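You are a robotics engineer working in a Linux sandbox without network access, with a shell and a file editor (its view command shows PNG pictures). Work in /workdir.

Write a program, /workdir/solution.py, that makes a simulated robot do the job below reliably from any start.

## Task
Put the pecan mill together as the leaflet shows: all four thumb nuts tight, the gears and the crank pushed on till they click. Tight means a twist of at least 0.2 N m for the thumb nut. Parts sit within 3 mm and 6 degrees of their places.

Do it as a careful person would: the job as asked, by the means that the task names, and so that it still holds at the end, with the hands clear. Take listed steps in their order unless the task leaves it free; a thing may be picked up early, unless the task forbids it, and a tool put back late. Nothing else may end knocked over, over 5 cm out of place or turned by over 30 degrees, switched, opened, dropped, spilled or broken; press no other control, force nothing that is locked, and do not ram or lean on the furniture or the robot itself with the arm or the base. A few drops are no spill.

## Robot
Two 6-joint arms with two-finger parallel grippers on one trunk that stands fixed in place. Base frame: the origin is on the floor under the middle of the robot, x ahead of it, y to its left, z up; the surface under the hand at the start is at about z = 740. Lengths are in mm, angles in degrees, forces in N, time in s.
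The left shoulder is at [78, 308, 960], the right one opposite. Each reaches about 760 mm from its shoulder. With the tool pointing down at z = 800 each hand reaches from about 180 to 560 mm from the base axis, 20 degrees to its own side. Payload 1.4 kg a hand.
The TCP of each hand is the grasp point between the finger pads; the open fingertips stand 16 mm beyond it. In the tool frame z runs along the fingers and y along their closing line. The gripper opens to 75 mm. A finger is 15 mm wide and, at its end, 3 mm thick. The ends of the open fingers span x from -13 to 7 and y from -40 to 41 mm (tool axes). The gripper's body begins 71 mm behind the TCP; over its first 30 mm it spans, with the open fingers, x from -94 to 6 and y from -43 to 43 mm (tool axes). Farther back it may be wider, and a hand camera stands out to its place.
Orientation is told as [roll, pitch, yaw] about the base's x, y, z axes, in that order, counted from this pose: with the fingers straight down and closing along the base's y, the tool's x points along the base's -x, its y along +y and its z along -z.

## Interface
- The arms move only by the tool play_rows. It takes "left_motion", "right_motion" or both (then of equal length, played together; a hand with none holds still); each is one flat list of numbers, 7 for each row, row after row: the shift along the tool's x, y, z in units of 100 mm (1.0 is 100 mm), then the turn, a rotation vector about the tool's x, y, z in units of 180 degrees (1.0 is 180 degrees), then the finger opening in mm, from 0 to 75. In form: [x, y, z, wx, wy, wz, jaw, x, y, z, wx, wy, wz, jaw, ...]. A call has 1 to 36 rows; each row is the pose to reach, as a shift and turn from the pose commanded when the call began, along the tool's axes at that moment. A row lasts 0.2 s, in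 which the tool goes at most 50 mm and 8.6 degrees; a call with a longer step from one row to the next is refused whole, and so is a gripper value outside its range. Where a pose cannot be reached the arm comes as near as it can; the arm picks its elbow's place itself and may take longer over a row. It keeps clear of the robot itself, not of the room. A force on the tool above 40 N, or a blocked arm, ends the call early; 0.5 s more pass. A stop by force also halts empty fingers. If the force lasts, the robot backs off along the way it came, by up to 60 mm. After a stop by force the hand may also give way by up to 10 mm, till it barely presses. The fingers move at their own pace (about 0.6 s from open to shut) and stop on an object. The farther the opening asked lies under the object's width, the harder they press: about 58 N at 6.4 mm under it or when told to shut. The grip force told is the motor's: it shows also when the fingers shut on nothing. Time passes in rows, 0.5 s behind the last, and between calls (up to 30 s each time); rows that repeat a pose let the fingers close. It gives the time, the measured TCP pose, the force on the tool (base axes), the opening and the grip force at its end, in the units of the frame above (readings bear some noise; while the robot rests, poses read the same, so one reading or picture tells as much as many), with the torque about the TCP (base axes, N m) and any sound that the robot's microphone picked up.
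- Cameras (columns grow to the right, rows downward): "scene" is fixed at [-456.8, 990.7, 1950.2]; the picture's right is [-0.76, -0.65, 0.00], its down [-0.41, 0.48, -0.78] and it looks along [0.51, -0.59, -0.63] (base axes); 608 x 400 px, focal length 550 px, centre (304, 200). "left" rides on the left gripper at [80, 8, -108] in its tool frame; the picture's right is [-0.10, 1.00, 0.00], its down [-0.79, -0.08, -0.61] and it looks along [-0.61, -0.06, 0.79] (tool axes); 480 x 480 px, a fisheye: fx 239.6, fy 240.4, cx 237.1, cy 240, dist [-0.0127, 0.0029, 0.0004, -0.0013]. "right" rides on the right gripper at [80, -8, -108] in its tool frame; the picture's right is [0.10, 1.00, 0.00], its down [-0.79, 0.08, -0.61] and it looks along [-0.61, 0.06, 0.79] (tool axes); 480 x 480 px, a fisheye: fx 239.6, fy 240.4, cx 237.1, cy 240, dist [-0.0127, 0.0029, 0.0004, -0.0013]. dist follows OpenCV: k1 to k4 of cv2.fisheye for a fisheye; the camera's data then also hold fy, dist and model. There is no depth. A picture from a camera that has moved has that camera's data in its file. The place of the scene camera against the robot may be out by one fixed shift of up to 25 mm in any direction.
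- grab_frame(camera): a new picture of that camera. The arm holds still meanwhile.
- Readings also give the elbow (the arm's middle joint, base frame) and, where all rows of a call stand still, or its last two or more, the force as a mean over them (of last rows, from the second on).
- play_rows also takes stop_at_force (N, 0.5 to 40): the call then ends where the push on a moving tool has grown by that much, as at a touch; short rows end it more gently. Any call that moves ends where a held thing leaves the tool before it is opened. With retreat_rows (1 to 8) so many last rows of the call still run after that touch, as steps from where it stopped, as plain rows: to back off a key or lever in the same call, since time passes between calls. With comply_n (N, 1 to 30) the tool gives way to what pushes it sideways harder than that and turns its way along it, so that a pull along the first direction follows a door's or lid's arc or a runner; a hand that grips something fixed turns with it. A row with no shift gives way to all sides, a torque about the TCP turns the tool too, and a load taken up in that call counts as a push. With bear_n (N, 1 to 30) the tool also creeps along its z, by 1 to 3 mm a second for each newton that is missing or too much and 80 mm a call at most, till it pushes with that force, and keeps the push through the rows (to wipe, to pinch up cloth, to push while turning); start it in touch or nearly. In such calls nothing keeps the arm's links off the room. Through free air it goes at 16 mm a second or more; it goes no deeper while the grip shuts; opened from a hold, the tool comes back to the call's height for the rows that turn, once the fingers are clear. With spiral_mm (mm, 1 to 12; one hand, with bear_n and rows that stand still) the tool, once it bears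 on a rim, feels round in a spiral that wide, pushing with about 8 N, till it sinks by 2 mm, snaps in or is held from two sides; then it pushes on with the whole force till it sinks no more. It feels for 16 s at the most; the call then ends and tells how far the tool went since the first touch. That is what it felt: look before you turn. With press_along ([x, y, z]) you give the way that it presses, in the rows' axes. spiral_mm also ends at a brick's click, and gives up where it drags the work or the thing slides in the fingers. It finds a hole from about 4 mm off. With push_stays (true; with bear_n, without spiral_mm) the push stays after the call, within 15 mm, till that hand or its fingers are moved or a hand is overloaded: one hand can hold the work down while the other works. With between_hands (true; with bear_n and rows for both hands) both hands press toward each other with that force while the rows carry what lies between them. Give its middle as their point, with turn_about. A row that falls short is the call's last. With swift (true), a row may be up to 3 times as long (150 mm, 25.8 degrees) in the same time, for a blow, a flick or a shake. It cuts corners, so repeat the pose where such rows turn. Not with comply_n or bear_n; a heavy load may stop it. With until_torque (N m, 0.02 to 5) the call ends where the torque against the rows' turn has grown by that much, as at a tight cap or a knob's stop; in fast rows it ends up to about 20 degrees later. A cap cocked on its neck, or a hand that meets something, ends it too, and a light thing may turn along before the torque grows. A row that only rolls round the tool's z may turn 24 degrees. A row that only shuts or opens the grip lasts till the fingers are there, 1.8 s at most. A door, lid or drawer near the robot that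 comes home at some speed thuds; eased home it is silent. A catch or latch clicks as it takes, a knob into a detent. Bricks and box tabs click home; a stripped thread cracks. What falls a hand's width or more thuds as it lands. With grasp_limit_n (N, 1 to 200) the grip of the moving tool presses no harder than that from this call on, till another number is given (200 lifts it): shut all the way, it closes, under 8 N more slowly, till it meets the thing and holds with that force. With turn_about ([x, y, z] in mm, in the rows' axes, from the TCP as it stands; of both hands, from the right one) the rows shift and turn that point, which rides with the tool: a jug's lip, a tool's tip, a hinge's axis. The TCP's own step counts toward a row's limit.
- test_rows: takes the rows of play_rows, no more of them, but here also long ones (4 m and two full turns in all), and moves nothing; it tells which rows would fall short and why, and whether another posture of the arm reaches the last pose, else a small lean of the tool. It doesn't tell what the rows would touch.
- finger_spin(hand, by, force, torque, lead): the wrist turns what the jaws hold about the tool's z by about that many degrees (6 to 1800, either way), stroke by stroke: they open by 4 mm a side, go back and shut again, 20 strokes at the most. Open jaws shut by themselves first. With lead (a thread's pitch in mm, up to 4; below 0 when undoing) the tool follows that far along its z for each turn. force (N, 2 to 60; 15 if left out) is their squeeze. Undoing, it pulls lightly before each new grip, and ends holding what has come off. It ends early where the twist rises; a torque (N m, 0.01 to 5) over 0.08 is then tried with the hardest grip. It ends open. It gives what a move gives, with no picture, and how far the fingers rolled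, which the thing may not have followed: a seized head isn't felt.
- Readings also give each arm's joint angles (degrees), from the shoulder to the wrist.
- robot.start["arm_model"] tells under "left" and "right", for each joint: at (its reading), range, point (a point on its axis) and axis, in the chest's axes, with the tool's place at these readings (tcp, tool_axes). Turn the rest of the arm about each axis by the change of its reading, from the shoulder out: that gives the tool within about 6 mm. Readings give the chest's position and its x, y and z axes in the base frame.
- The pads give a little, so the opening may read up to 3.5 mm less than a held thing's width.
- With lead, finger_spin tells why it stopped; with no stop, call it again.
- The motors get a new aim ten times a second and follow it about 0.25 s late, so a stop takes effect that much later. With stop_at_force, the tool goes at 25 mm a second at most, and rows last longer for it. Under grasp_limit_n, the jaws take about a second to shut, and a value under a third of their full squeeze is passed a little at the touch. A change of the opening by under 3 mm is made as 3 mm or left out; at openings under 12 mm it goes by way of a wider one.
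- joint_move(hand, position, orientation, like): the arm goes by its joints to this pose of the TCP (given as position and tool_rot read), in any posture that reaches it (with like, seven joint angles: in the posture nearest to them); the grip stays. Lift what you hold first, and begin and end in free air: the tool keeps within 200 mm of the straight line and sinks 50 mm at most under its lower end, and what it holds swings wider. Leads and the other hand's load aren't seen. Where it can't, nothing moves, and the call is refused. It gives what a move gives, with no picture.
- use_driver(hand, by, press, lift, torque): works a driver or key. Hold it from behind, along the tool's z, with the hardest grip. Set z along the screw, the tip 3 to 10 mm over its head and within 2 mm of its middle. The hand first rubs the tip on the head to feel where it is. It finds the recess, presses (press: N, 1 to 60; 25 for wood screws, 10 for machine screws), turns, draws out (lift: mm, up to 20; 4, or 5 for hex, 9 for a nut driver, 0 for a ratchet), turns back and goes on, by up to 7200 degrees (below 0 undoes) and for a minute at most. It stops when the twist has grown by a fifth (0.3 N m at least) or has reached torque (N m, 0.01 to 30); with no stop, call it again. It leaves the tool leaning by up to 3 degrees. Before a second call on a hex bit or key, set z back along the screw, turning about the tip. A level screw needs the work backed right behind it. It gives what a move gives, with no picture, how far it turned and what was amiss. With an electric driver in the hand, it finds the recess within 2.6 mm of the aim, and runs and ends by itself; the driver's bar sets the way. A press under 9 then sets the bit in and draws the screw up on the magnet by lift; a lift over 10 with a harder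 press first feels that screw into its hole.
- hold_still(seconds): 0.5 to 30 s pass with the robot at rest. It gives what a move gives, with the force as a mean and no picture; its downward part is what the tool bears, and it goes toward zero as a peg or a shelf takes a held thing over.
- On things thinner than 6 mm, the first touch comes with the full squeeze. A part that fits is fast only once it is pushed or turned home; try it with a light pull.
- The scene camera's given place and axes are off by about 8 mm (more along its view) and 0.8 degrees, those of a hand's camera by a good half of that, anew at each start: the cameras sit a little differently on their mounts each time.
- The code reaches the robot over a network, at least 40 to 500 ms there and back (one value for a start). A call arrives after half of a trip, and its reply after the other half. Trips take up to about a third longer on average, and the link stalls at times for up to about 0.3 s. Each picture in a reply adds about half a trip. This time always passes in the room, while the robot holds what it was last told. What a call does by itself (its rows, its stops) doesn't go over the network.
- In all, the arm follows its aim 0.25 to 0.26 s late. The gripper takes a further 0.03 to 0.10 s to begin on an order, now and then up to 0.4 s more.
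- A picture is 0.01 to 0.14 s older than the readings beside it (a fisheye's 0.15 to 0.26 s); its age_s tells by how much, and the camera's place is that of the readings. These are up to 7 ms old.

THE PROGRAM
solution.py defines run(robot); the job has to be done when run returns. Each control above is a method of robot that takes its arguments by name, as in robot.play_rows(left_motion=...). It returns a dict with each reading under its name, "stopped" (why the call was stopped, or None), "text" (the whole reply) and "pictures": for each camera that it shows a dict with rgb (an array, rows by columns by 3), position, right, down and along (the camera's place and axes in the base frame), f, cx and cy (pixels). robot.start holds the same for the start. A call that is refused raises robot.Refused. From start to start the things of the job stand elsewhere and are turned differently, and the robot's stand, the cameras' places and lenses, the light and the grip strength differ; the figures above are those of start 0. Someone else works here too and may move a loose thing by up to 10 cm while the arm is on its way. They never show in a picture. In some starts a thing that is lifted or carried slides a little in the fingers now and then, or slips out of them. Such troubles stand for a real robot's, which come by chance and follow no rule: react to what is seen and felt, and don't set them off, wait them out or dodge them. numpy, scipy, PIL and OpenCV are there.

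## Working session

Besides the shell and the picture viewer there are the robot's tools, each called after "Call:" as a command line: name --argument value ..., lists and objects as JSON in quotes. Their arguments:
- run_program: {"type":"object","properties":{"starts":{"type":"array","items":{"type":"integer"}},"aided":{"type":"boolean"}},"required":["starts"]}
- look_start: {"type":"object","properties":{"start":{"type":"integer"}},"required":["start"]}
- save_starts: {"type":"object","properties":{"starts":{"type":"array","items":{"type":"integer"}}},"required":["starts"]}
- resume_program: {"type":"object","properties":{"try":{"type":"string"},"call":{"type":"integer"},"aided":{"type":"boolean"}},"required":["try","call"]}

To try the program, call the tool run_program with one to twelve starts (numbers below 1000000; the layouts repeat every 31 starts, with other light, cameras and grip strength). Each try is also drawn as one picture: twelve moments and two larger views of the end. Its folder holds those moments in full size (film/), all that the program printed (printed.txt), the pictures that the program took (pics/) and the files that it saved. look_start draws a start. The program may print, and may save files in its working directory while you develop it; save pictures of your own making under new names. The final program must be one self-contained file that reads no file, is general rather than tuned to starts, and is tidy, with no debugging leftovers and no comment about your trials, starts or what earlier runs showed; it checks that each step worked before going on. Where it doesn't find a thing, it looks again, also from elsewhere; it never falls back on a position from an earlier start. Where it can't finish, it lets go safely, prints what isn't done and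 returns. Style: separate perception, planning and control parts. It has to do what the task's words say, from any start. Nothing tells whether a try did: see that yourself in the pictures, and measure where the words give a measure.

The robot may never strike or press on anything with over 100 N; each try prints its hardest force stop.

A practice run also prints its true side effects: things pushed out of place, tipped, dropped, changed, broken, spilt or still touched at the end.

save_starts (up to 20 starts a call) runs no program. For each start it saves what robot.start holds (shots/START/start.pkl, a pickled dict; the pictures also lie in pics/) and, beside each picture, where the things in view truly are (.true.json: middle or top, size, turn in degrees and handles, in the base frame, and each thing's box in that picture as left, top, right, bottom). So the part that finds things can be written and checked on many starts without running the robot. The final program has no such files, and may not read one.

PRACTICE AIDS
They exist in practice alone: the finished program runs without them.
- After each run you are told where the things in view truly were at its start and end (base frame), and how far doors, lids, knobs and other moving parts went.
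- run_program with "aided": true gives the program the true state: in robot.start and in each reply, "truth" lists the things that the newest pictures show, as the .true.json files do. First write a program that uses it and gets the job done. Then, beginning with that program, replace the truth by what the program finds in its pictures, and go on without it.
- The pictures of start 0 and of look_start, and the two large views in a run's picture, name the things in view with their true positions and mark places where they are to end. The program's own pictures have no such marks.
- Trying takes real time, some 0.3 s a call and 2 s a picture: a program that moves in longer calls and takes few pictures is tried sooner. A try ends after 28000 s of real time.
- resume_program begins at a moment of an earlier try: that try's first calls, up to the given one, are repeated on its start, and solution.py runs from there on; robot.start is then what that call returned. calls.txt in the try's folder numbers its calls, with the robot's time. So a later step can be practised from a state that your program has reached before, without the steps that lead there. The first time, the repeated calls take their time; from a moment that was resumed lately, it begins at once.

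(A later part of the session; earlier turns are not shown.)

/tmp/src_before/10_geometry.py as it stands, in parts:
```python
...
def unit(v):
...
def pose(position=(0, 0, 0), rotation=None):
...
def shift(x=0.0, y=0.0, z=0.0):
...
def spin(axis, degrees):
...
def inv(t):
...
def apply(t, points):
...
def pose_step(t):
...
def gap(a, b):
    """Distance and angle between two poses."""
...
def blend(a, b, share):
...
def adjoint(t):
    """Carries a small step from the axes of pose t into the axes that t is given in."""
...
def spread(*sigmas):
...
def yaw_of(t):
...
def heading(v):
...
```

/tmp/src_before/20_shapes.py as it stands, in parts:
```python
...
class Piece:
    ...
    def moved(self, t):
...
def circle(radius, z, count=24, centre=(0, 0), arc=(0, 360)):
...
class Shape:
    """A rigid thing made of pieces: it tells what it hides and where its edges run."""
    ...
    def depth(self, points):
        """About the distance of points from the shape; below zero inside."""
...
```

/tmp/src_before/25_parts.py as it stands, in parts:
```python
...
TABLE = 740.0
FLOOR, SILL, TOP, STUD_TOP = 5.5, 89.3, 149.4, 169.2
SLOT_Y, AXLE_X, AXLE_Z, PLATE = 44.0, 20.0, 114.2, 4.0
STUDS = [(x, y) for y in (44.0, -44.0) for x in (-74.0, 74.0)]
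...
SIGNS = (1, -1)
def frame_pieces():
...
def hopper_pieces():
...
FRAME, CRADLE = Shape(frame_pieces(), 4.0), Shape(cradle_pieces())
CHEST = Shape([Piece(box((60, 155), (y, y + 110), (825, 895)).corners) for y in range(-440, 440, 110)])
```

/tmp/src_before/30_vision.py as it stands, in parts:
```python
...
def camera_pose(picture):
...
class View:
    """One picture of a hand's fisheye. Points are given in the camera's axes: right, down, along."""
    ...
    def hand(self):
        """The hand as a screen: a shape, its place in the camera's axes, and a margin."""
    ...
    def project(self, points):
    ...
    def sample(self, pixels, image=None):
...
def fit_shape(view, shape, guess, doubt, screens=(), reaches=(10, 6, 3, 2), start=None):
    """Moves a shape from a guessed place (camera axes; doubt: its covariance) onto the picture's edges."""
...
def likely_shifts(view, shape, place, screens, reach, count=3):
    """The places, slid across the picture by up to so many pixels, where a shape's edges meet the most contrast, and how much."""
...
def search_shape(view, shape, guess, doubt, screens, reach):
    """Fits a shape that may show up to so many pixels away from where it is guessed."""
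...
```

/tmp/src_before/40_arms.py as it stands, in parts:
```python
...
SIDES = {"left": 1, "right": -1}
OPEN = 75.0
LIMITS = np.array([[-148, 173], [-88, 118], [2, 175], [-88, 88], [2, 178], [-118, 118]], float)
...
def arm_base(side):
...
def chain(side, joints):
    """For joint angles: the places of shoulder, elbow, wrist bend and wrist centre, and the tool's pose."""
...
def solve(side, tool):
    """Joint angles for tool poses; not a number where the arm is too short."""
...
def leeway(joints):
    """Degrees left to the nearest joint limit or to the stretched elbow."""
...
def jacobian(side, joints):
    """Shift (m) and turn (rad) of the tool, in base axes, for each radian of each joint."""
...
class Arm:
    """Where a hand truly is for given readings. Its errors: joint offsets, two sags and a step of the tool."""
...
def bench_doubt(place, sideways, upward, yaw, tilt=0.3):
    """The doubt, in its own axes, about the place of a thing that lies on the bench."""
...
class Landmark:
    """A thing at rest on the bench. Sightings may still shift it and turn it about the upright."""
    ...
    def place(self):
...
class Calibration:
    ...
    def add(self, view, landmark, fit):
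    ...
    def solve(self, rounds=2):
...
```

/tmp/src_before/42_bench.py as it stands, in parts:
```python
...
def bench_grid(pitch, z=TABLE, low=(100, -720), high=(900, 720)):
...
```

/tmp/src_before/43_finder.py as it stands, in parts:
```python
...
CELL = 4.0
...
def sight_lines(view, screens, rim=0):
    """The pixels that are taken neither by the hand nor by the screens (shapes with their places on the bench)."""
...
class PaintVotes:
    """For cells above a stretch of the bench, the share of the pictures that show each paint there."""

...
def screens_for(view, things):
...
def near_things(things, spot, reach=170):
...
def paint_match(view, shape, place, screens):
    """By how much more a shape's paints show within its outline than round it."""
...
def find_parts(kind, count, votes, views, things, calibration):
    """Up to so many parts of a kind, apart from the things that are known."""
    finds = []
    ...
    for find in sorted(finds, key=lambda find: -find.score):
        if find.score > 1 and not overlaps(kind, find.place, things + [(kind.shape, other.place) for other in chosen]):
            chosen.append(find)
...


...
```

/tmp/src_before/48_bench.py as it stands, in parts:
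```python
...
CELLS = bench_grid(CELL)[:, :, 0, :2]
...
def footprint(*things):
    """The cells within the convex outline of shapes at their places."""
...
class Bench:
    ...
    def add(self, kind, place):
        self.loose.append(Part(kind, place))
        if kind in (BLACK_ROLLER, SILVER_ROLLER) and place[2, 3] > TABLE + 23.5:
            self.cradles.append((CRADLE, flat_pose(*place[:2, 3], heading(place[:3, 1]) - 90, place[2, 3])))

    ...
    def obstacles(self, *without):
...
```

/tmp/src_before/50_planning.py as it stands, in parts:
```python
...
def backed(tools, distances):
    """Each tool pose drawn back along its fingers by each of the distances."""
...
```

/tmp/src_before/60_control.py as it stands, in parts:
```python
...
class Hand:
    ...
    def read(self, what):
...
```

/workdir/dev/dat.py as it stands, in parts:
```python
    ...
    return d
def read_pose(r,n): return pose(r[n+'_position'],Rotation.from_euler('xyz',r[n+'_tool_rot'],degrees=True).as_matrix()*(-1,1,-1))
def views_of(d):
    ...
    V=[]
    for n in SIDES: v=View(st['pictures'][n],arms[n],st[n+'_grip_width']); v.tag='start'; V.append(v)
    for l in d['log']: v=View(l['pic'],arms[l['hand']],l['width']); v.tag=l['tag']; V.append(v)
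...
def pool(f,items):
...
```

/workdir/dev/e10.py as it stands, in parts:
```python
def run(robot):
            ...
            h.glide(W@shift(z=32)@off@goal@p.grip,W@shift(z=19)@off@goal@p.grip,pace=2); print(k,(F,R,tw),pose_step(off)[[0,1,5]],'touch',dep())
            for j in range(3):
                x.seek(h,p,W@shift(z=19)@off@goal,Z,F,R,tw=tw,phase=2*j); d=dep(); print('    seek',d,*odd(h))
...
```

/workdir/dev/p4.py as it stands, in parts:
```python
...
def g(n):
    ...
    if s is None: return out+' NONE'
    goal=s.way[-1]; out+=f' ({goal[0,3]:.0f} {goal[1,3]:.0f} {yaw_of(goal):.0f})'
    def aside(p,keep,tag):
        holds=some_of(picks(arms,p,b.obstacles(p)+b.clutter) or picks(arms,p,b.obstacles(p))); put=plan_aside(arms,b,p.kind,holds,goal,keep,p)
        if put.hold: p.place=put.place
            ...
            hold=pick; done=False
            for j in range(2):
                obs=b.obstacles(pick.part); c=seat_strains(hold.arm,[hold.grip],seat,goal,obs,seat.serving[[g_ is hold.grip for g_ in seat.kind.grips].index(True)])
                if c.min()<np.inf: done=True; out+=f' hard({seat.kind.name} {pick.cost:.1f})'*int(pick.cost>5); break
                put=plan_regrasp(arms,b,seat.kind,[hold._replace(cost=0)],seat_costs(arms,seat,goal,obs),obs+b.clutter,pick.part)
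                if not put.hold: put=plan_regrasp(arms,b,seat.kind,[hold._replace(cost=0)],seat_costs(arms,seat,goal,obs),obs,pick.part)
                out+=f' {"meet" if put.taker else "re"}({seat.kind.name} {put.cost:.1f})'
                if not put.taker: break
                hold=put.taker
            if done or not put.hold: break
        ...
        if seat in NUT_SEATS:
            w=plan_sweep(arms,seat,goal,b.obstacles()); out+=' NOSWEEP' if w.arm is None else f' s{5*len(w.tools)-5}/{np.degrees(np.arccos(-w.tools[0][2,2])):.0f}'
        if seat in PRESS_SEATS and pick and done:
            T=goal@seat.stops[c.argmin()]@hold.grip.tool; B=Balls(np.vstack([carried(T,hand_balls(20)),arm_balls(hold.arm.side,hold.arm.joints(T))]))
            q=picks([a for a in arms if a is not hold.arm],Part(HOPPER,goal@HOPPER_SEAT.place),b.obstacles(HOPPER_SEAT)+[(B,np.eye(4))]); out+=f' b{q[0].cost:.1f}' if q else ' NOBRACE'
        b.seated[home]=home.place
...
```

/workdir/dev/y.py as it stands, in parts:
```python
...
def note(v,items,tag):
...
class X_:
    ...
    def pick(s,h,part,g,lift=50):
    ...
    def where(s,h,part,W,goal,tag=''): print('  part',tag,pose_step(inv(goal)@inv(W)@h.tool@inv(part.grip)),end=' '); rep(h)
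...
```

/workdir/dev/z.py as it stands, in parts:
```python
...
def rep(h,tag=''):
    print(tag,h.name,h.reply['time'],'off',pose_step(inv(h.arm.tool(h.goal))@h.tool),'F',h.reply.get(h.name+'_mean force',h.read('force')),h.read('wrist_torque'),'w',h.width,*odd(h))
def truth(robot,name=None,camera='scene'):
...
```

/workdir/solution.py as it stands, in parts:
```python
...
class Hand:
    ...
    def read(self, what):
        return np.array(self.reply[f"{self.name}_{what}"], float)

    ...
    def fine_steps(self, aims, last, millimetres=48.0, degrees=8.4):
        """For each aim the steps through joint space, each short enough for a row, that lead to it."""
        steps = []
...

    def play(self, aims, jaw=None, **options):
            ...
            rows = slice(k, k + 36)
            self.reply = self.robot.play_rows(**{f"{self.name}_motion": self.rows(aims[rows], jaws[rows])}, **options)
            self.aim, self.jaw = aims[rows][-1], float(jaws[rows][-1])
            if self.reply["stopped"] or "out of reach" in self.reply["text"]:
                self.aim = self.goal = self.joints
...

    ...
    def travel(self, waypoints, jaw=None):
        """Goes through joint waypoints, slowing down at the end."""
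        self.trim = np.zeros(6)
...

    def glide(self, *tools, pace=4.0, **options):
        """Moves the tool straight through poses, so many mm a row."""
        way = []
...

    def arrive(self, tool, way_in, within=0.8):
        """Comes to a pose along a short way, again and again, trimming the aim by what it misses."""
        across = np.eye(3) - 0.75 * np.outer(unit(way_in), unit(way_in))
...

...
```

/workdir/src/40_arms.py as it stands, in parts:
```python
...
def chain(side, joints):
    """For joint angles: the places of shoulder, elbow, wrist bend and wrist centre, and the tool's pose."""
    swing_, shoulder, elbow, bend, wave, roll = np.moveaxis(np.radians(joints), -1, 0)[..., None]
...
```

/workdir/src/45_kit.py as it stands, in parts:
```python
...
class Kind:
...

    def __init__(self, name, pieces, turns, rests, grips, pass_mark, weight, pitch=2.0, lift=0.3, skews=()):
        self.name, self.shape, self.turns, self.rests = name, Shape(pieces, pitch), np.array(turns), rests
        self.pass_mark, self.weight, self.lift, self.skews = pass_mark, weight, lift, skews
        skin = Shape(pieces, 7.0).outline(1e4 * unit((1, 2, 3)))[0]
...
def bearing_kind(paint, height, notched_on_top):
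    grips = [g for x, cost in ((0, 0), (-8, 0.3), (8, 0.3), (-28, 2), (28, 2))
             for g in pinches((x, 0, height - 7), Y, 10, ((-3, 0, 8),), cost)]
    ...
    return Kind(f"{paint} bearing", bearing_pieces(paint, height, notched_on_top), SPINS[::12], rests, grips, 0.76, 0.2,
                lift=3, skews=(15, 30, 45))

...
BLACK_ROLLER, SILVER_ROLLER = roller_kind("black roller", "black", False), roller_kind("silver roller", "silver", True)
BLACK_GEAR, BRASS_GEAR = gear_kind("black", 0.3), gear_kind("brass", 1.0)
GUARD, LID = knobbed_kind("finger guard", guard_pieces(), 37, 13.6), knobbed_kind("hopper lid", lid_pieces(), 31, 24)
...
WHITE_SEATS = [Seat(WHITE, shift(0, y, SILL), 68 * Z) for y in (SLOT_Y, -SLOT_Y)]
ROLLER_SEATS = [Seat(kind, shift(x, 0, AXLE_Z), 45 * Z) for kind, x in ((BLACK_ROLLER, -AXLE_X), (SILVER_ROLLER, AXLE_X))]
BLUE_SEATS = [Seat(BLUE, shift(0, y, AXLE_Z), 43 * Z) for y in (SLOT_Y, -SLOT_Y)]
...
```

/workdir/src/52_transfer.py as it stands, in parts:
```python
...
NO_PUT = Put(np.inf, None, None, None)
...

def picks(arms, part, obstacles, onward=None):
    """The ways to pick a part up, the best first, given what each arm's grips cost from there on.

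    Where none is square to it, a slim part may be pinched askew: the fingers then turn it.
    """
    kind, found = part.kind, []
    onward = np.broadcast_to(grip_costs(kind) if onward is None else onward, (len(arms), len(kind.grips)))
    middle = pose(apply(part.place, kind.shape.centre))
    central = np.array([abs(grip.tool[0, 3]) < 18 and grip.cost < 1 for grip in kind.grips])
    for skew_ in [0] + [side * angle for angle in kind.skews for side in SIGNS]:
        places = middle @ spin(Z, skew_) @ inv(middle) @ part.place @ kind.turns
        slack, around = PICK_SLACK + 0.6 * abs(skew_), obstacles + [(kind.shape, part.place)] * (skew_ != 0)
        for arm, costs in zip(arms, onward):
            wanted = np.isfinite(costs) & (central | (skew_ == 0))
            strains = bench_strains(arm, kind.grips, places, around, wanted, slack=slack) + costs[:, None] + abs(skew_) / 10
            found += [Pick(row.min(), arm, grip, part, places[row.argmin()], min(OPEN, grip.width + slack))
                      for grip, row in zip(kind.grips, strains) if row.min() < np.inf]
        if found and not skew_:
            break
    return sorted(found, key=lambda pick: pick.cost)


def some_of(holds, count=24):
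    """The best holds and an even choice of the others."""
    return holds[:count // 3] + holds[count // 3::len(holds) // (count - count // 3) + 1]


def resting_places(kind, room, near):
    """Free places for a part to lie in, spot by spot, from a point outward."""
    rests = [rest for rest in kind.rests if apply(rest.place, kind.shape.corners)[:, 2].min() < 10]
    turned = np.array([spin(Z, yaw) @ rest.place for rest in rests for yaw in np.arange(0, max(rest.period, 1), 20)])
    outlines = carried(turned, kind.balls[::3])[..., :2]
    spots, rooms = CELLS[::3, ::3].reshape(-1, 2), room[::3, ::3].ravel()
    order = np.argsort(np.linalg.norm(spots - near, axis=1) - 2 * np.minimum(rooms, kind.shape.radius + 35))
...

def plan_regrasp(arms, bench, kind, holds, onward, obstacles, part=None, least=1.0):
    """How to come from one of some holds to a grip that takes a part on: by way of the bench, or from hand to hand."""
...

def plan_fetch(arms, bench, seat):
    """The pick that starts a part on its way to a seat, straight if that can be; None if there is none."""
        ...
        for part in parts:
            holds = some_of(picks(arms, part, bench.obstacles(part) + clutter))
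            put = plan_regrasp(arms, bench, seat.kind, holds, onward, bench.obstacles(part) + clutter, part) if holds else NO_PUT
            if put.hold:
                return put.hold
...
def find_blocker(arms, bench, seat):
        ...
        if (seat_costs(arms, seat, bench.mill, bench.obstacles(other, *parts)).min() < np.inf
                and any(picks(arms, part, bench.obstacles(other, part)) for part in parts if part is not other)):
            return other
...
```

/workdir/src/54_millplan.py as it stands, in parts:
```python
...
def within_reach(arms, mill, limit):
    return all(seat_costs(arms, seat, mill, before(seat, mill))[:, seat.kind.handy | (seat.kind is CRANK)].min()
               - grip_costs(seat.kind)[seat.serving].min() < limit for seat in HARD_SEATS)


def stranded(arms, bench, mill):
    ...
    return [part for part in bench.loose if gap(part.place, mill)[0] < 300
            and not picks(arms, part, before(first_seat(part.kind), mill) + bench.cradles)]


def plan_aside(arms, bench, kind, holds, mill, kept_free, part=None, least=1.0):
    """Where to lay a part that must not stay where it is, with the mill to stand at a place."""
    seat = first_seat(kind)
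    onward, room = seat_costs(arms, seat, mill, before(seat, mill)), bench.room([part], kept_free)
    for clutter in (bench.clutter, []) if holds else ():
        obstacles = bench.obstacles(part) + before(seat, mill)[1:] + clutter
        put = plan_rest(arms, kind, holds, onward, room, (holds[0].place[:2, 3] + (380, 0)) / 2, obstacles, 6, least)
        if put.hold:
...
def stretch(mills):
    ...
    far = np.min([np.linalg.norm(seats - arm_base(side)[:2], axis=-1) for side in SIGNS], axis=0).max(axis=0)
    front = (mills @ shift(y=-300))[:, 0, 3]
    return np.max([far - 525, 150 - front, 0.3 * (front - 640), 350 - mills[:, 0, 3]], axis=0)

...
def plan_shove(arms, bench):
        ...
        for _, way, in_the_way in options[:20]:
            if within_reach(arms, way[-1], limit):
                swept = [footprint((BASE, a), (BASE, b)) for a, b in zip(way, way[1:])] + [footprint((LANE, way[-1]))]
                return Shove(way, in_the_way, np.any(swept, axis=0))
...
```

```bash
cd /workdir; cat > /tmp/r.py <<'E'
exec(open('/workdir/dev/p3.py').read().split('def f(n)')[0])
arms=[Arm(1,np.eye(4))]; seat=NUT_SEATS[1]; a0=heading(seat.place[:3,3])
def f(a):
    out=f'{a:4d} '
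    for d in range(400,640,15):
        mill=pose((60+d,300,740))@spin(Z,a-a0)@shift(*-seat.place[:2,3]); w=plan_sweep(arms,seat,mill,before(seat,mill)); out+=f'{0 if w.arm is None else 5*len(w.tools)-5:4d}'
    return out
print('     '+''.join(f'{d:4d}' for d in range(400,640,15)))
print('\n'.join(pool(f,range(-180,180,15))))
E
time python3 /tmp/r.py
```

```text
      400 415 430 445 460 475 490 505 520 535 550 565 580 595 610 625
-180   80  80  80  80  80  80  80  80  80  70  80  80  80  70  50   0
-165   80  80  80  80  80  80  80  80  80  80  75  80  80  70  50   0
-150   80  80  80  80  80  80  80  80  80  80  80  80  80  70  50   0
-135   80  80  80  80  80  80  80  80  80  80  70  80  80  70  50   0
-120   80  80  80  80  80  80  80  80  75  70  80  80  80  70  50   0
-105   80  80  80  80  80  80  75  70  80  80  80  75  65  60  50   0
 -90   80  80  75  70  70  80  80  80  75  70  65  60  50  45  35   0
 -75   55  55  55  55  75  70  70  65  60  55  50  45  35  30  20   0
 -60   70  70  70  55  40  55  55  50  45  40  35  30  20   0   0   0
 -45   80  80  80  55  55  30  40  35  30  25  20   0   0   0   0   0
 -30   80  80  80  55  60  45  25  20   0   0   0   0   0   0   0   0
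 -15   80  80  80  60  60  60   0   0   0   0   0   0   0   0   0   0
   0   80  80  80  60  60  60   0   0   0   0   0   0   0   0   0   0
  15   80  80  80  60  60  60  30   0   0   0   0   0   0   0   0   0
  30   80  80  80  60  60  60  35   0   0   0   0   0   0   0   0   0
  45   80  80  80  60  60  60  35   0   0   0   0   0   0   0   0   0
  60   80  80  80  60  60  60  20   0   0   0   0   0   0   0   0   0
  75   80  80  80  60  60  60   0   0   0   0   0   0   0   0   0   0
  90   80  80  80  55  60  45  25  20   0   0   0   0   0   0   0   0
 105   80  80  80  60  60  30  40  35  30  25  20   0   0   0   0   0
 120   75  75  75  60  45  55  55  50  45  40  35  30  20   0   0   0
 135   60  60  60  60  75  70  70  65  60  55  50  45  35  30  20   0
 150   80  80  80  75  70  80  80  80  75  70  65  60  50  45  35   0
 165   80  80  80  80  80  80  75  70  80  80  80  75  65  60  50   0
real	0m28.726s
user	0m56.337s
sys	0m0.240s
```

```bash
cd /workdir; python3 - <<'E'
p='src/45_kit.py'; s=open(p).read()
s=s.replace("lift=0.3, skews=()):","lift=0.3, skew_limit=12):").replace("self.lift, self.skews = pass_mark, weight, lift, skews","self.lift, self.skew_limit = pass_mark, weight, lift, skew_limit")
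s=s.replace("lift=3, skews=(15, 30, 45))","lift=3, skew_limit=48)")
s=s.replace("((0, 0), (-8, 0.3), (8, 0.3), (-28, 2), (28, 2))","((0, 0), (-8, 0.3), (8, 0.3), (-32, 2), (32, 2))")
open(p,'w').write(s)
p='src/52_transfer.py'; s=open(p).read()
a=s.index("def picks("); b=s.index("def some_of(")
s=s[:a]+'''def picks(arms, part, obstacles, onward=None):
    """The ways to pick a part up, the best first, given what each arm's grips cost from there on."""
    kind, found = part.kind, []
    places = part.place @ kind.turns
    for arm, costs in zip(arms, [grip_costs(kind)] * len(arms) if onward is None else onward):
        strains = bench_strains(arm, kind.grips, places, obstacles, np.isfinite(costs)) + costs[:, None]
        found += [Pick(row.min(), arm, grip, part, places[row.argmin()], min(OPEN, grip.width + PICK_SLACK))
                  for grip, row in zip(kind.grips, strains) if row.min() < np.inf]
    return sorted(found, key=lambda pick: pick.cost)


def skewed_picks(arms, part, obstacles):
    """Picks for a part that no hand can meet squarely: the fingers come askew and turn it as they shut."""
    kind, found = part.kind, []
    around = obstacles + [(kind.shape, part.place)]
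    for angle in range(12, kind.skew_limit + 1, 12):
        skews = np.array([shift(z=8) @ spin(axis, angle) @ shift(z=-8) for axis in circle(1, 0, 12)[:-1, [0, 2, 1]]])
        for grip in kind.grips:
            places = (part.place @ kind.turns[:, None] @ grip.tool @ skews @ inv(grip.tool)).reshape(-1, 4, 4)
            for arm in arms:
                row = bench_strains(arm, [grip], places, around, slack=PICK_SLACK + 0.6 * angle)[0] + grip.cost + angle / 8
                if row.min() < np.inf:
                    found.append(Pick(row.min(), arm, grip, part, places[row.argmin()], min(OPEN, grip.width + PICK_SLACK + 0.6 * angle)))
        if len(found) > 3:
            break
    return sorted(found, key=lambda pick: pick.cost)


def any_picks(arms, part, obstacles):
    return some_of(picks(arms, part, obstacles) or skewed_picks(arms, part, obstacles))


'''+s[b:]
a=s.index("def plan_regrasp("); b=s.index("def plan_fetch(")
s=s[:a]+'''def plan_relay(arms, kind, hold, onward, obstacles):
    """A first hand-over after which a second one gives the part back with a grip that takes it on."""
    other = arms[hold.arm is arms[0]]
    between = np.full(np.shape(onward), np.inf)
    for k in some_of(list(np.argsort(grip_costs(kind))), 9):
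        between[arms.index(other), k] = plan_meeting(arms, kind, hold._replace(arm=other, grip=kind.grips[k]), onward, obstacles).cost
    return plan_meeting(arms, kind, hold, between, obstacles)


def plan_regrasp(arms, bench, holds, onward, obstacles, least=1.0):
    """How to come from one of some holds to a grip that takes a part on: by way of the bench, or from hand to hand."""
    part = holds[0].part
    kind, near = part.kind, (part.place[:2, 3] + (380, 0)) / 2
    lane = kind is not BOX and BOX_SEAT not in bench.seated and footprint((LANE, bench.mill))
    room, best = bench.room([part], lane), NO_PUT
    if kind not in ROLLERS:
        best = plan_rest(arms, kind, holds, onward, room, near, obstacles, least=least)
    for plan, count, enough in ((plan_meeting, 9, 9), (plan_relay, 3, 99)):
        for hold in some_of(holds, count):
            if best.cost > enough:
                best = min(best, plan(arms, kind, hold, onward, obstacles), key=lambda put: put.cost)
    return best if best.hold else plan_rest(arms, kind, holds, onward, room, near, obstacles, 50, least)


'''+s[b:]
s=s.replace('''            holds = some_of(picks(arms, part, bench.obstacles(part) + clutter))
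            put = plan_regrasp(arms, bench, seat.kind, holds, onward, bench.obstacles(part) + clutter, part) if holds else NO_PUT
''','''            holds = any_picks(arms, part, bench.obstacles(part) + clutter)
            put = plan_regrasp(arms, bench, holds, onward, bench.obstacles(part) + clutter) if holds else NO_PUT
''')
s=s.replace("and any(picks(arms, part, bench.obstacles(other, part))","and any(any_picks(arms, part, bench.obstacles(other, part))")
open(p,'w').write(s)
p='src/45_kit.py'; s=open(p).read()
s=s.replace("BLACK_GEAR, BRASS_GEAR = gear_kind","ROLLERS = BLACK_ROLLER, SILVER_ROLLER\nBLACK_GEAR, BRASS_GEAR = gear_kind")
s=s.replace("for kind, x in ((BLACK_ROLLER, -AXLE_X), (SILVER_ROLLER, AXLE_X))]","for kind, x in zip(ROLLERS, (-AXLE_X, AXLE_X))]")
open(p,'w').write(s)
p='src/48_bench.py'; s=open(p).read()
s=s.replace("kind in (BLACK_ROLLER, SILVER_ROLLER)","kind in ROLLERS")
open(p,'w').write(s)
p='src/54_millplan.py'; s=open(p).read()
s=s.replace('''    front = (mills @ shift(y=-300))[:, 0, 3]
    return np.max([far - 525, 150 - front,''','''    spans = np.array([[(mills @ seat.place)[:, :2, 3] - arm_base(side)[:2] for seat in NUT_SEATS] for side in SIGNS])
    behind = np.sum(unit(spans) * mills[:, :2, 0], axis=-1) * np.sign(STUDS)[:, :1]
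    nuts = (np.linalg.norm(spans, axis=-1) - np.interp(behind, (-0.5, 0, 0.5), (600, 545, 475))).min(axis=0).max(axis=0)
    front = (mills @ shift(y=-300))[:, 0, 3]
    return np.max([far - 525, nuts, 150 - front,''')
s=s.replace('''    return all(seat_costs(arms, seat, mill, before(seat, mill))[:, seat.kind.handy | (seat.kind is CRANK)].min()
               - grip_costs(seat.kind)[seat.serving].min() < limit for seat in HARD_SEATS)
''','''    return (all(seat_costs(arms, seat, mill, before(seat, mill))[:, seat.kind.handy | (seat.kind is CRANK)].min()
                - grip_costs(seat.kind)[seat.serving].min() < limit for seat in HARD_SEATS)
            and all(plan_sweep(arms, seat, mill, before(seat, mill)).arm for seat in NUT_SEATS))
''')
s=s.replace("and not picks(arms, part, before(first_seat","and not any_picks(arms, part, before(first_seat")
s=s.replace("def plan_aside(arms, bench, kind, holds, mill, kept_free, part=None, least=1.0):","def plan_aside(arms, bench, holds, mill, kept_free, least=1.0):")
s=s.replace('''    seat = first_seat(kind)
    onward, room = seat_costs(arms, seat, mill, before(seat, mill)), bench.room([part], kept_free)
    for clutter in (bench.clutter, []) if holds else ():
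''','''    part = holds[0].part
    seat = first_seat(part.kind)
    onward, room = seat_costs(arms, seat, mill, before(seat, mill)), bench.room([part], kept_free)
    for clutter in (bench.clutter, []):
''').replace("plan_rest(arms, kind, holds, onward, room, (holds[0].place[:2, 3]","plan_rest(arms, part.kind, holds, onward, room, (part.place[:2, 3]")
s=s.replace('''            if within_reach(arms, way[-1], limit):
''','''            if within_reach(arms, way[-1], limit) and (limit > 3 or not any(p.kind in ROLLERS for p in stranded(arms, bench, way[-1]))):
''')
open(p,'w').write(s)
p='dev/p4.py'; s=open(p).read()
s=s.replace("holds=some_of(picks(arms,p,b.obstacles(p)+b.clutter) or picks(arms,p,b.obstacles(p))); put=plan_aside(arms,b,p.kind,holds,goal,keep,p)","holds=any_picks(arms,p,b.obstacles(p)+b.clutter) or any_picks(arms,p,b.obstacles(p)); put=plan_aside(arms,b,holds,goal,keep) if holds else NO_PUT")
s=s.replace("b,seat.kind,[hold","b,[hold").replace("obs+b.clutter,pick.part)","obs+b.clutter)").replace("obs,pick.part)","obs)").replace("for j in range(2)","for j in range(3)").replace("hold=put.taker","hold=put.taker._replace(part=pick.part)")
s=s.replace("goal=s.way[-1]; out+=f' (","goal=s.way[-1]; out+=f' {yaw_of(b.mill):.0f}>(")
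s=s.replace("else f' s{5*len(w.tools)-5}/{np.degrees(np.arccos(-w.tools[0][2,2])):.0f}'","else f' s{5*len(w.tools)-5}'*(len(w.tools)<9)").replace("f' b{q[0].cost:.1f}' if q","'' if q").replace("({seat.kind.name} {put.cost:.1f})","({seat.kind.name}{f\" {put.cost:.1f}\"*int(put.cost>6)})")
open(p,'w').write(s)
E
time python3 dev/p4.py
```

```text
64 -30>(460 50 -75) [6 9/9] re(white) re(white) re(crank 51.2) re(crank) t21
65 -88>(460 75 -75) aside(blue 14 3.9) aside(crank 6 9.1) aside(nut 20 4.7) [6 5/5] re(white) meet(black roller) re(crank) t26
66 176>(440 0 -120) aside(blue 21 3.9) aside(white 21 4.0) [6 13/13] meet(black roller) meet(silver roller) meet(crank) t20
67 160>(400 125 -135) [6 14/14] re(box) re(white) re(black gear) re(brass gear) meet(crank) t25
68 178>(460 125 -105) aside(box 19 5.2) aside(white 21 7.4) [18 21/21] hard(white 5.5) meet(white) meet(white) meet(black roller) meet(silver roller) meet(silver roller) hard(silver roller 5.3) re(blue 6.7) hard(blue 5.7) re(nut) re(nut) meet(crank) t25
69 179>(420 175 -180) aside(box 19 7.2) aside(blue 17 4.2) aside(white 9 7.1) strand(nut 4 5.7) [6 7/7] meet(black roller) meet(black roller) meet(silver roller) meet(silver roller) re(nut) re(black gear) meet(crank) hard(finger guard 5.5) t24
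70 -80>(460 75 -75) aside(crank 19 5.5) aside(brass gear 12 4.2) [6 12/12] re(white) meet(black roller) meet(silver roller) meet(silver roller) t36
71 1>(480 -100 -90) aside(nut 17 4.9) aside(hopper 12 3.4) aside(hopper lid 20 1.8) [6 18/18] re(white) meet(black roller) meet(silver roller) re(blue) re(crank) t24
72 12>(420 200 0) aside(crank 5 10.0) aside(blue 21 3.1) aside(nut 16 4.5) [6 7/7] meet(black roller) meet(black roller) meet(silver roller) meet(silver roller) meet(crank) re(finger guard) t32
73 -77>(460 50 -90) aside(white 21 4.8) aside(white 20 5.1) [6 8/8] NOKNOB meet(black roller) meet(silver roller) meet(silver roller) meet(crank) t23
74 -163>(480 125 -90) aside(nut 15 4.6) [6 12/12] re(white) re(white) meet(black roller) meet(silver roller) meet(silver roller) re(finger guard) t24
75 -92>(480 100 -90) aside(black gear 14 3.8) strand(nut 0 inf) [6 3/3] strand2(nut 2 6.8) meet(black roller) meet(silver roller) meet(silver roller) meet(crank) t20
76 1>(440 -75 -60) aside(black gear 1 4.5) aside(nut 5 5.9) [6 10/10] re(white) re(white) meet(black roller) re(crank 51.0) re(crank 51.0) re(crank 51.0) FAIL2(crank) t27
77 -89>(480 75 -90) aside(box 19 2.8) aside(blue 20 4.3) aside(finger guard 22 1.9) aside(black gear 18 4.7) [6 6/6] re(white) re(white) meet(black roller) meet(silver roller) meet(silver roller) hard(nut 5.7) re(crank) t23
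78 100>(440 75 -120) aside(box 17 7.4) [18 9/20] [6 12/12] meet(box) re(white) meet(black roller) meet(silver roller) meet(silver roller) re(blue 50.4) re(blue 50.4) re(blue 50.4) FAIL2(blue) re(nut) meet(crank) t39
79 -92>(460 150 -90) [6 4/4] re(box) NOKNOB meet(crank) t16
80 -86>(480 100 -90) aside(nut 20 4.6) [6 5/5] re(white) meet(crank) t19
81 -95>(480 -100 -90) aside(hopper 15 2.1) aside(crank 13 8.5) aside(nut 17 4.8) aside(nut 16 4.9) aside(nut 16 5.0) [6 12/12] re(white) meet(black roller) meet(silver roller) re(blue) meet(crank) t27
82 -83>(440 0 -60) strand(nut 4 7.6) [6 6/6] re(white) meet(black roller 6.7) meet(black roller) meet(silver roller) meet(silver roller) re(crank) t20
83 2>(380 125 0) [6 4/4] re(blue) re(nut) meet(crank 7.3) meet(crank) t21
84 5>(480 125 -90) aside(crank 5 8.6) [18 13/13] meet(black roller) meet(silver roller) meet(silver roller) re(blue) hard(blue 9.2) FAIL(nut) meet(crank) t27
85 -99>(480 -50 -105) [6 5/5] re(white) meet(black roller) meet(silver roller) re(crank) t17
86 -7>(480 125 -90) aside(box 20 3.0) aside(nut 16 4.7) [18 14/14] re(white) meet(black roller) meet(silver roller) meet(silver roller) hard(blue 6.0) meet(crank) t28
87 -77>(440 0 -60) [6 4/4] meet(black roller) meet(silver roller) meet(silver roller) re(black gear) meet(crank) t19
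88 178>(440 -200 -60) aside(black gear 13 4.9) aside(hopper 14 inf) aside(finger guard 22 1.8) aside(nut 17 4.7) [18 24/32] [6 9/9] re(box) re(white) re(white) meet(black roller) meet(silver roller) re(blue) meet(crank) t26
89 -92>(460 75 -75) aside(black gear 18 3.7) [6 4/4] re(white) hard(blue 7.6) meet(crank) t25
90 -90>(480 -100 -90) aside(hopper 19 1.6) [6 7/7] re(box) re(white) re(white) re(blue) re(crank) t20
91 -94>(460 75 -75) [6 5/5] meet(black roller) meet(silver roller) meet(silver roller) meet(crank) t20
92 -76>(480 100 -90) aside(white 21 4.8) [6 6/6] meet(black roller) meet(silver roller) meet(silver roller) meet(crank) t21
93 -91>(460 -25 -105) aside(nut 17 4.6) strand(nut 0 inf) [6 6/6] strand2(nut 1 10.6) re(white) meet(black roller) re(blue) meet(crank) t21
94 89>(420 -175 -180) aside(black gear 17 3.9) aside(hopper 12 1.8) aside(crank 7 8.4) aside(finger guard 20 1.7) aside(nut 16 4.8) aside(white 19 7.8) [6 24/24] re(white) re(white) meet(black roller) meet(silver roller) re(blue) FAIL(blue) re(brass gear) meet(crank) t34
real	6m25.036s
user	12m30.681s
sys	0m2.277s
```

```bash
cd /workdir; cat > src/44_sights.py <<'E'
# ---------------------------------------------------------------- perception: taking stock, and close looks

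def take_stock(views, wanted, bench, calibration, around=None):
    """Looks for so many parts of each kind, all over the bench or round a spot.

    Returns the finds, and the spots at which something nearly matched.
    """
    things = bench.things() + [(CHEST, np.eye(4))]
    window = () if around is None else (around[:2] - 220, around[:2] + 220)
    votes, found, doubtful = PaintVotes(views, [things[0], things[-1]], *window), [], []
    for kind, count in wanted.items():
        finds = find_parts(kind, count, votes, views, things, calibration)
        sure = [find for find in finds if find.score > 1]
        found, things = found + sure, things + [(kind.shape, find.place) for find in sure]
        doubtful += [find.place[:3, 3] for find in finds if find.score <= 1]
    return found, doubtful


def settle(finds, calibration):
    """Calibrates the arms on found parts as well, and gives the places that follow."""
    marks = [Landmark(find.place, find.kind.lift) for find in finds]
    for mark, find in zip(marks, finds):
        for view, fit in find.sightings:
            if fit.score > 0.45:
                calibration.add(view, mark, fit)
    calibration.solve(3)
    return [mark.place for mark in marks]


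def least_seen(views, bench, count):
    """The free spots within reach that the pictures show the worst."""
    grid, things = bench_grid(CELL, TABLE + 10)[:, :, 0], bench.things() + [(CHEST, np.eye(4))]
    seen = 0.0
    for view in views:
        points = apply(inv(view.camera), grid)
        seen = seen + view.sample(view.project(points), np.uint8(sight_lines(view, things))) / np.linalg.norm(points, axis=-1) ** 4
    near = np.min([np.linalg.norm(CELLS - arm_base(side)[:2], axis=-1) for side in SIGNS], axis=0) < 750
    taken = np.any([footprint(thing) for thing in things[:-1]], axis=0)
    free = near & (distance_transform_edt(~bench.top) < 120 / CELL) & (distance_transform_edt(~taken) > 12 / CELL)
    seen = np.where(free & (bench.clutter[0][0].depth(grid.reshape(-1, 3) + 40 * Z).reshape(free.shape) > 0), seen, np.inf)
    for _ in range(count):
        spot = grid[np.unravel_index(seen.argmin(), seen.shape)]
        seen = np.where(np.linalg.norm(grid - spot, axis=-1) < 130, np.inf, seen)
        yield spot


def sight_part(view, kind, place, things, doubt):
    """Where a part is, near a place, by one picture from close by; and how well it matches: above 1 is a match."""
    screens = screens_for(view, near_things(things, place[:3, 3]))
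    fit = search_shape(view, kind.shape, inv(view.camera) @ place, doubt, screens, 24)
    score = (fit.score + 0.3 * paint_match(view, kind.shape, fit.place, screens)) / kind.pass_mark
    note(view, f"{kind.name} {score:.2f} {fit.count}", (kind.shape, fit.place, screens))  #D
    return view.camera @ fit.place, score


def sight_held(view, kind, tool, usual):
    """The hand's pose in the axes of the part that it holds, its match, and whether the part has slid in the fingers."""
    guess, carry, screens = inv(tool @ view.arm.mount), adjoint(tool), [view.hand]
    reaches = (4, 3, 2) if kind.shape.radius < 30 else (10, 6, 3, 2)
    best = kept = fit_shape(view, kind.shape, guess, carry @ spread(2, 0.4, 2, 1.5, 4, 1.5) @ carry.T, screens, reaches)
    for angle in (0, 12, -12, 24, -24, 36, -36) if kept.score < 0.85 * usual else ():
        turned = inv(view.arm.mount) @ spin(Y, angle) @ inv(tool)
        slid = search_shape(view, kind.shape, turned, carry @ spread(6, 0.6, 6, 2, 6, 2) @ carry.T, screens, 20)
        best = max(best, slid._replace(score=slid.score - 0.08 - abs(angle) / 600), key=lambda fit: fit.score)
    return inv(view.arm.mount @ best.place), best.score, best is not kept


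FRAME_WITH_HOPPER = Shape(frame_pieces() + [piece.moved(shift(z=TOP)) for piece in hopper_pieces()], 4.0)


def sight_mill(view, bench, calibration, held=(), sideways=3.0, yaw=1.0):
    """Where the mill stands by one picture from close by, and how well it matches."""
    shape = FRAME_WITH_HOPPER if HOPPER_SEAT in bench.seated else FRAME
    screens = screens_for(view, near_things(bench.things(HOPPER_SEAT)[1:], bench.mill[:3, 3]) + list(held))
    guess, doubt = inv(view.camera) @ bench.mill, calibration.doubt(view, bench.mill) + bench_doubt(bench.mill, sideways, 0.5, yaw)
    fit = fit_shape(view, shape, guess, doubt, screens, (8, 5, 3, 2, 2))
    for angle in (0, -4 * yaw, 4 * yaw):
        if fit.score < 0.55:
            start = likely_shifts(view, shape, guess @ spin(Z, angle), screens, 36, 1)[0][0]
            fit = max(fit, fit_shape(view, shape, guess, 4 * doubt, screens, (10, 6, 3, 2, 2), start), key=lambda f: f.score)
    note(view, f"mill {fit.score:.2f} {fit.count}", (shape, fit.place, screens), *[(s, inv(view.camera) @ p, [view.hand]) for s, p in held])  #D
    return view.camera @ fit.place, fit.score
E
python3 - <<'E'
p='/workdir/src/43_finder.py'; s=open(p).read()
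s=s.replace('"""Up to so many parts of a kind, apart from the things that are known."""','"""Up to so many matches or near matches for a kind of part, apart from the things that are known."""')
s=s.replace("if find.score > 1 and not overlaps","if find.score > 0.75 and not overlaps")
open(p,'w').write(s)
E
cat > src/60_control.py <<'E'
# ---------------------------------------------------------------- control: one arm

STIFFNESS = np.array([80.0, 80.0, 80.0, 10.0, 10.0, 10.0])  # N m a radian
FRICTION = np.array([0.22, 0.7, 0.42, 0.45, 0.45, 0.45])  # degrees by which each joint trails its aim


class Trouble(Exception):
    """A step has not worked out."""


class Stopped(Trouble):
    """The robot has ended a move early."""


class Link:
    """The robot, with its newest readings and the sounds that it has heard."""

    def __init__(self, robot):
        self.robot, self.reply, self.heard = robot, robot.start, ""

    def play(self, **arguments):
        self.reply = self.robot.play_rows(**arguments)
        self.heard += "".join(line for line in self.reply["text"].splitlines() if "heard" in line)
        count_call(self.reply)  #D
        return self.reply["stopped"] or ("out of reach" in self.reply["text"] and "out of reach")

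    def picture(self, camera):
        count_call(None)  #D
        return self.robot.grab_frame(camera=camera)["pictures"][camera]


class Hand:
    """One arm and its gripper. Poses are true ones; `aim` is what the soft joints were last told."""

    def __init__(self, link, name):
        self.link, self.name, self.side, self.jaw, self.hold = link, name, SIDES[name], OPEN, None
        self.aim, self.goal, self.trim = self.joints, self.joints, np.zeros(6)
        self.arm = Arm(self.side, inv(self.read_pose) @ camera_pose(link.reply["pictures"][name]))

    def read(self, what):
        return np.array(self.link.reply[f"{self.name}_{what}"], float)

    @property
    def read_pose(self):
        rotation = Rotation.from_euler("xyz", self.read("tool_rot"), degrees=True).as_matrix()
        return pose(self.read("position"), rotation * (-1, 1, -1))

    @property
    def joints(self):
        told = np.delete(self.read("joint angles"), 2)
        return told + np.clip(np.nan_to_num(solve(self.side, self.read_pose) - told), -0.05, 0.05)

    @property
    def tool(self):
        return self.arm.tool(self.joints)

    @property
    def width(self):
        return float(self.read("grip_width"))

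    def twist(self, axis):
        """The torque that the hand bears about the z axis of a pose."""
        lever = (self.tool - axis)[:3, 3] / 1000
        return (self.read("wrist_torque") + np.cross(lever, self.read("force"))) @ axis[:3, 2]

    def rows(self, aims, jaws):
        here = inv(chain(self.side, self.aim)[1])
        steps = pose_step(here @ chain(self.side, np.array(aims))[1])
        return np.c_[steps / (100, 100, 100, 180, 180, 180), jaws].ravel().tolist()

    def fine_steps(self, aims, last, millimetres=48.0, degrees=8.4):
        """For each aim the steps through joint space, each short enough for a row, that lead to it."""
        steps = []
        for aim in aims:
            for count in range(1, 200):
                way = last + np.linspace(0, 1, count + 1)[:, None] * (aim - last)
                tools = chain(self.side, way)[1]
                far, wide = gap(tools[:-1], tools[1:])
                if far.max() < millimetres and wide.max() < degrees:
                    break
            steps.append(way[1:])
            last = aim
        return steps

    def play(self, aims, jaw=None):
        """Runs through joint aims, with one opening for all or for each."""
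        if np.isnan(aims).any():
            raise Trouble(f"the {self.name} arm is too short")
        steps = self.fine_steps(np.clip(aims, LIMITS[:, 0], LIMITS[:, 1]), self.aim)
        jaws = np.broadcast_to(np.clip(self.jaw if jaw is None else jaw, 0, OPEN), len(steps))
        aims, jaws = np.vstack(steps), np.repeat(jaws, [len(s) for s in steps])
        for k in range(0, len(aims), 36):
            rows = slice(k, k + 36)
            stop = self.link.play(**{f"{self.name}_motion": self.rows(aims[rows], jaws[rows])})
            self.aim, self.jaw = aims[rows][-1], float(jaws[rows][-1])
            if stop:
                self.aim = self.goal = self.joints
                raise Stopped(f"the {self.name} arm stopped: {stop}")

    def follow(self, way, force=(0, 0, 0), torque=(0, 0, 0), jaw=None):
        """Runs through joint positions, aiming beyond each by the joints' friction, the load, and a force and a torque to exert."""
        if np.isnan(way).any():
            raise Trouble(f"the {self.name} arm is too short")
        aims, at, lead = [], self.joints, np.zeros(6)
        weight, centre = self.hold.load if self.hold else (0.0, np.zeros(3))
        for joints in way:
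            moving = abs(joints - at) > 0.08
            at, lead = np.where(moving, joints, at), np.where(moving, np.sign(joints - at) * FRICTION, lead)
            lever = chain(self.side, joints)[1][:3, :3] @ centre / 1000
            wrench = np.r_[force + weight * Z, torque + np.cross(lever, weight * Z)]
            aims.append(joints + lead + self.trim + np.degrees(jacobian(self.side, joints).T @ wrench / STIFFNESS))
        self.goal = np.array(way[-1])
        self.play(aims, jaw)

    def travel(self, waypoints, jaw=None):
        """Goes through joint waypoints, slowing down at the end."""
        self.trim = np.zeros(6)
        way = list(np.vstack(self.fine_steps(waypoints, self.goal, 35, 6.5)))
        last = way[-2] if len(way) > 1 else self.goal
        self.follow(way[:-1] + [last + (way[-1] - last) * s for s in (0.55, 0.8, 0.93, 1.0)], jaw=jaw)

    def glide(self, *tools, pace=4.0, **options):
        """Moves the tool straight through poses, so many mm a row."""
        way = []
        for start, end in zip([self.arm.tool(self.goal), *tools], tools):
            far, wide = gap(start, end)
            way += [blend(start, end, s) for s in np.linspace(0, 1, int(max(far, 2 * wide) / pace) + 2)[1:]]
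        self.follow(self.arm.joints(np.array(way + way[-1:])), **options)

    def arrive(self, tool, way_in, within=0.8):
        """Comes to a pose along a short way, again and again, trimming the aim by what it misses."""
        across = np.eye(3) - 0.75 * np.outer(unit(way_in), unit(way_in))
        for _ in range(4):
            self.glide(shift(*-way_in) @ tool, tool, pace=3)
            if np.linalg.norm(across @ (self.tool - tool)[:3, 3]) < within:
                break
            self.trim = self.trim + 0.8 * np.clip(self.goal - self.joints, -1.5, 1.5)

    def lean(self, tool, force, torque=(0, 0, 0), rows=4):
        """Builds up a push at a pose."""
        last = self.aim
        self.goal = self.arm.joints(tool)
        aim = self.goal + self.trim + np.degrees(jacobian(self.side, self.goal).T @ np.r_[force, torque] / STIFFNESS)
        self.play([last + (aim - last) * min(1, k / rows) for k in range(1, rows + 3)])

    def relax(self):
        """Stops pushing, where the hand is."""
        self.trim = np.zeros(6)
        self.lean(self.tool, np.zeros(3))

    def grip(self, jaw):
        self.play([self.aim] * 2, jaw)

    def withdraw(self, distance=50.0):
        """Draws back along the fingers, as far as the arm allows."""
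        tools = backed(self.arm.tool(self.goal)[None], np.linspace(0, distance, 11))[0]
        self.glide(tools[max(np.cumprod(leeway(self.arm.joints(tools)) > 0).sum() - 1, 0)], pace=6)

    def look(self):
        return View(self.link.picture(self.name), self.arm, self.width)


class Hold:
    """A part in a hand: the grip as it was taken, and as the newest picture shows it."""

    def __init__(self, arm, part, grip):
        self.arm, self.part, self.kind, self.grip, self.taken = arm, part, part.kind, grip, grip.tool
        self.cost, self.match = 0.0, 0.75

    @property
    def load(self):
        return self.kind.weight, apply(inv(self.grip.tool), self.kind.shape.centre)
E
```

```text
(no output)
```

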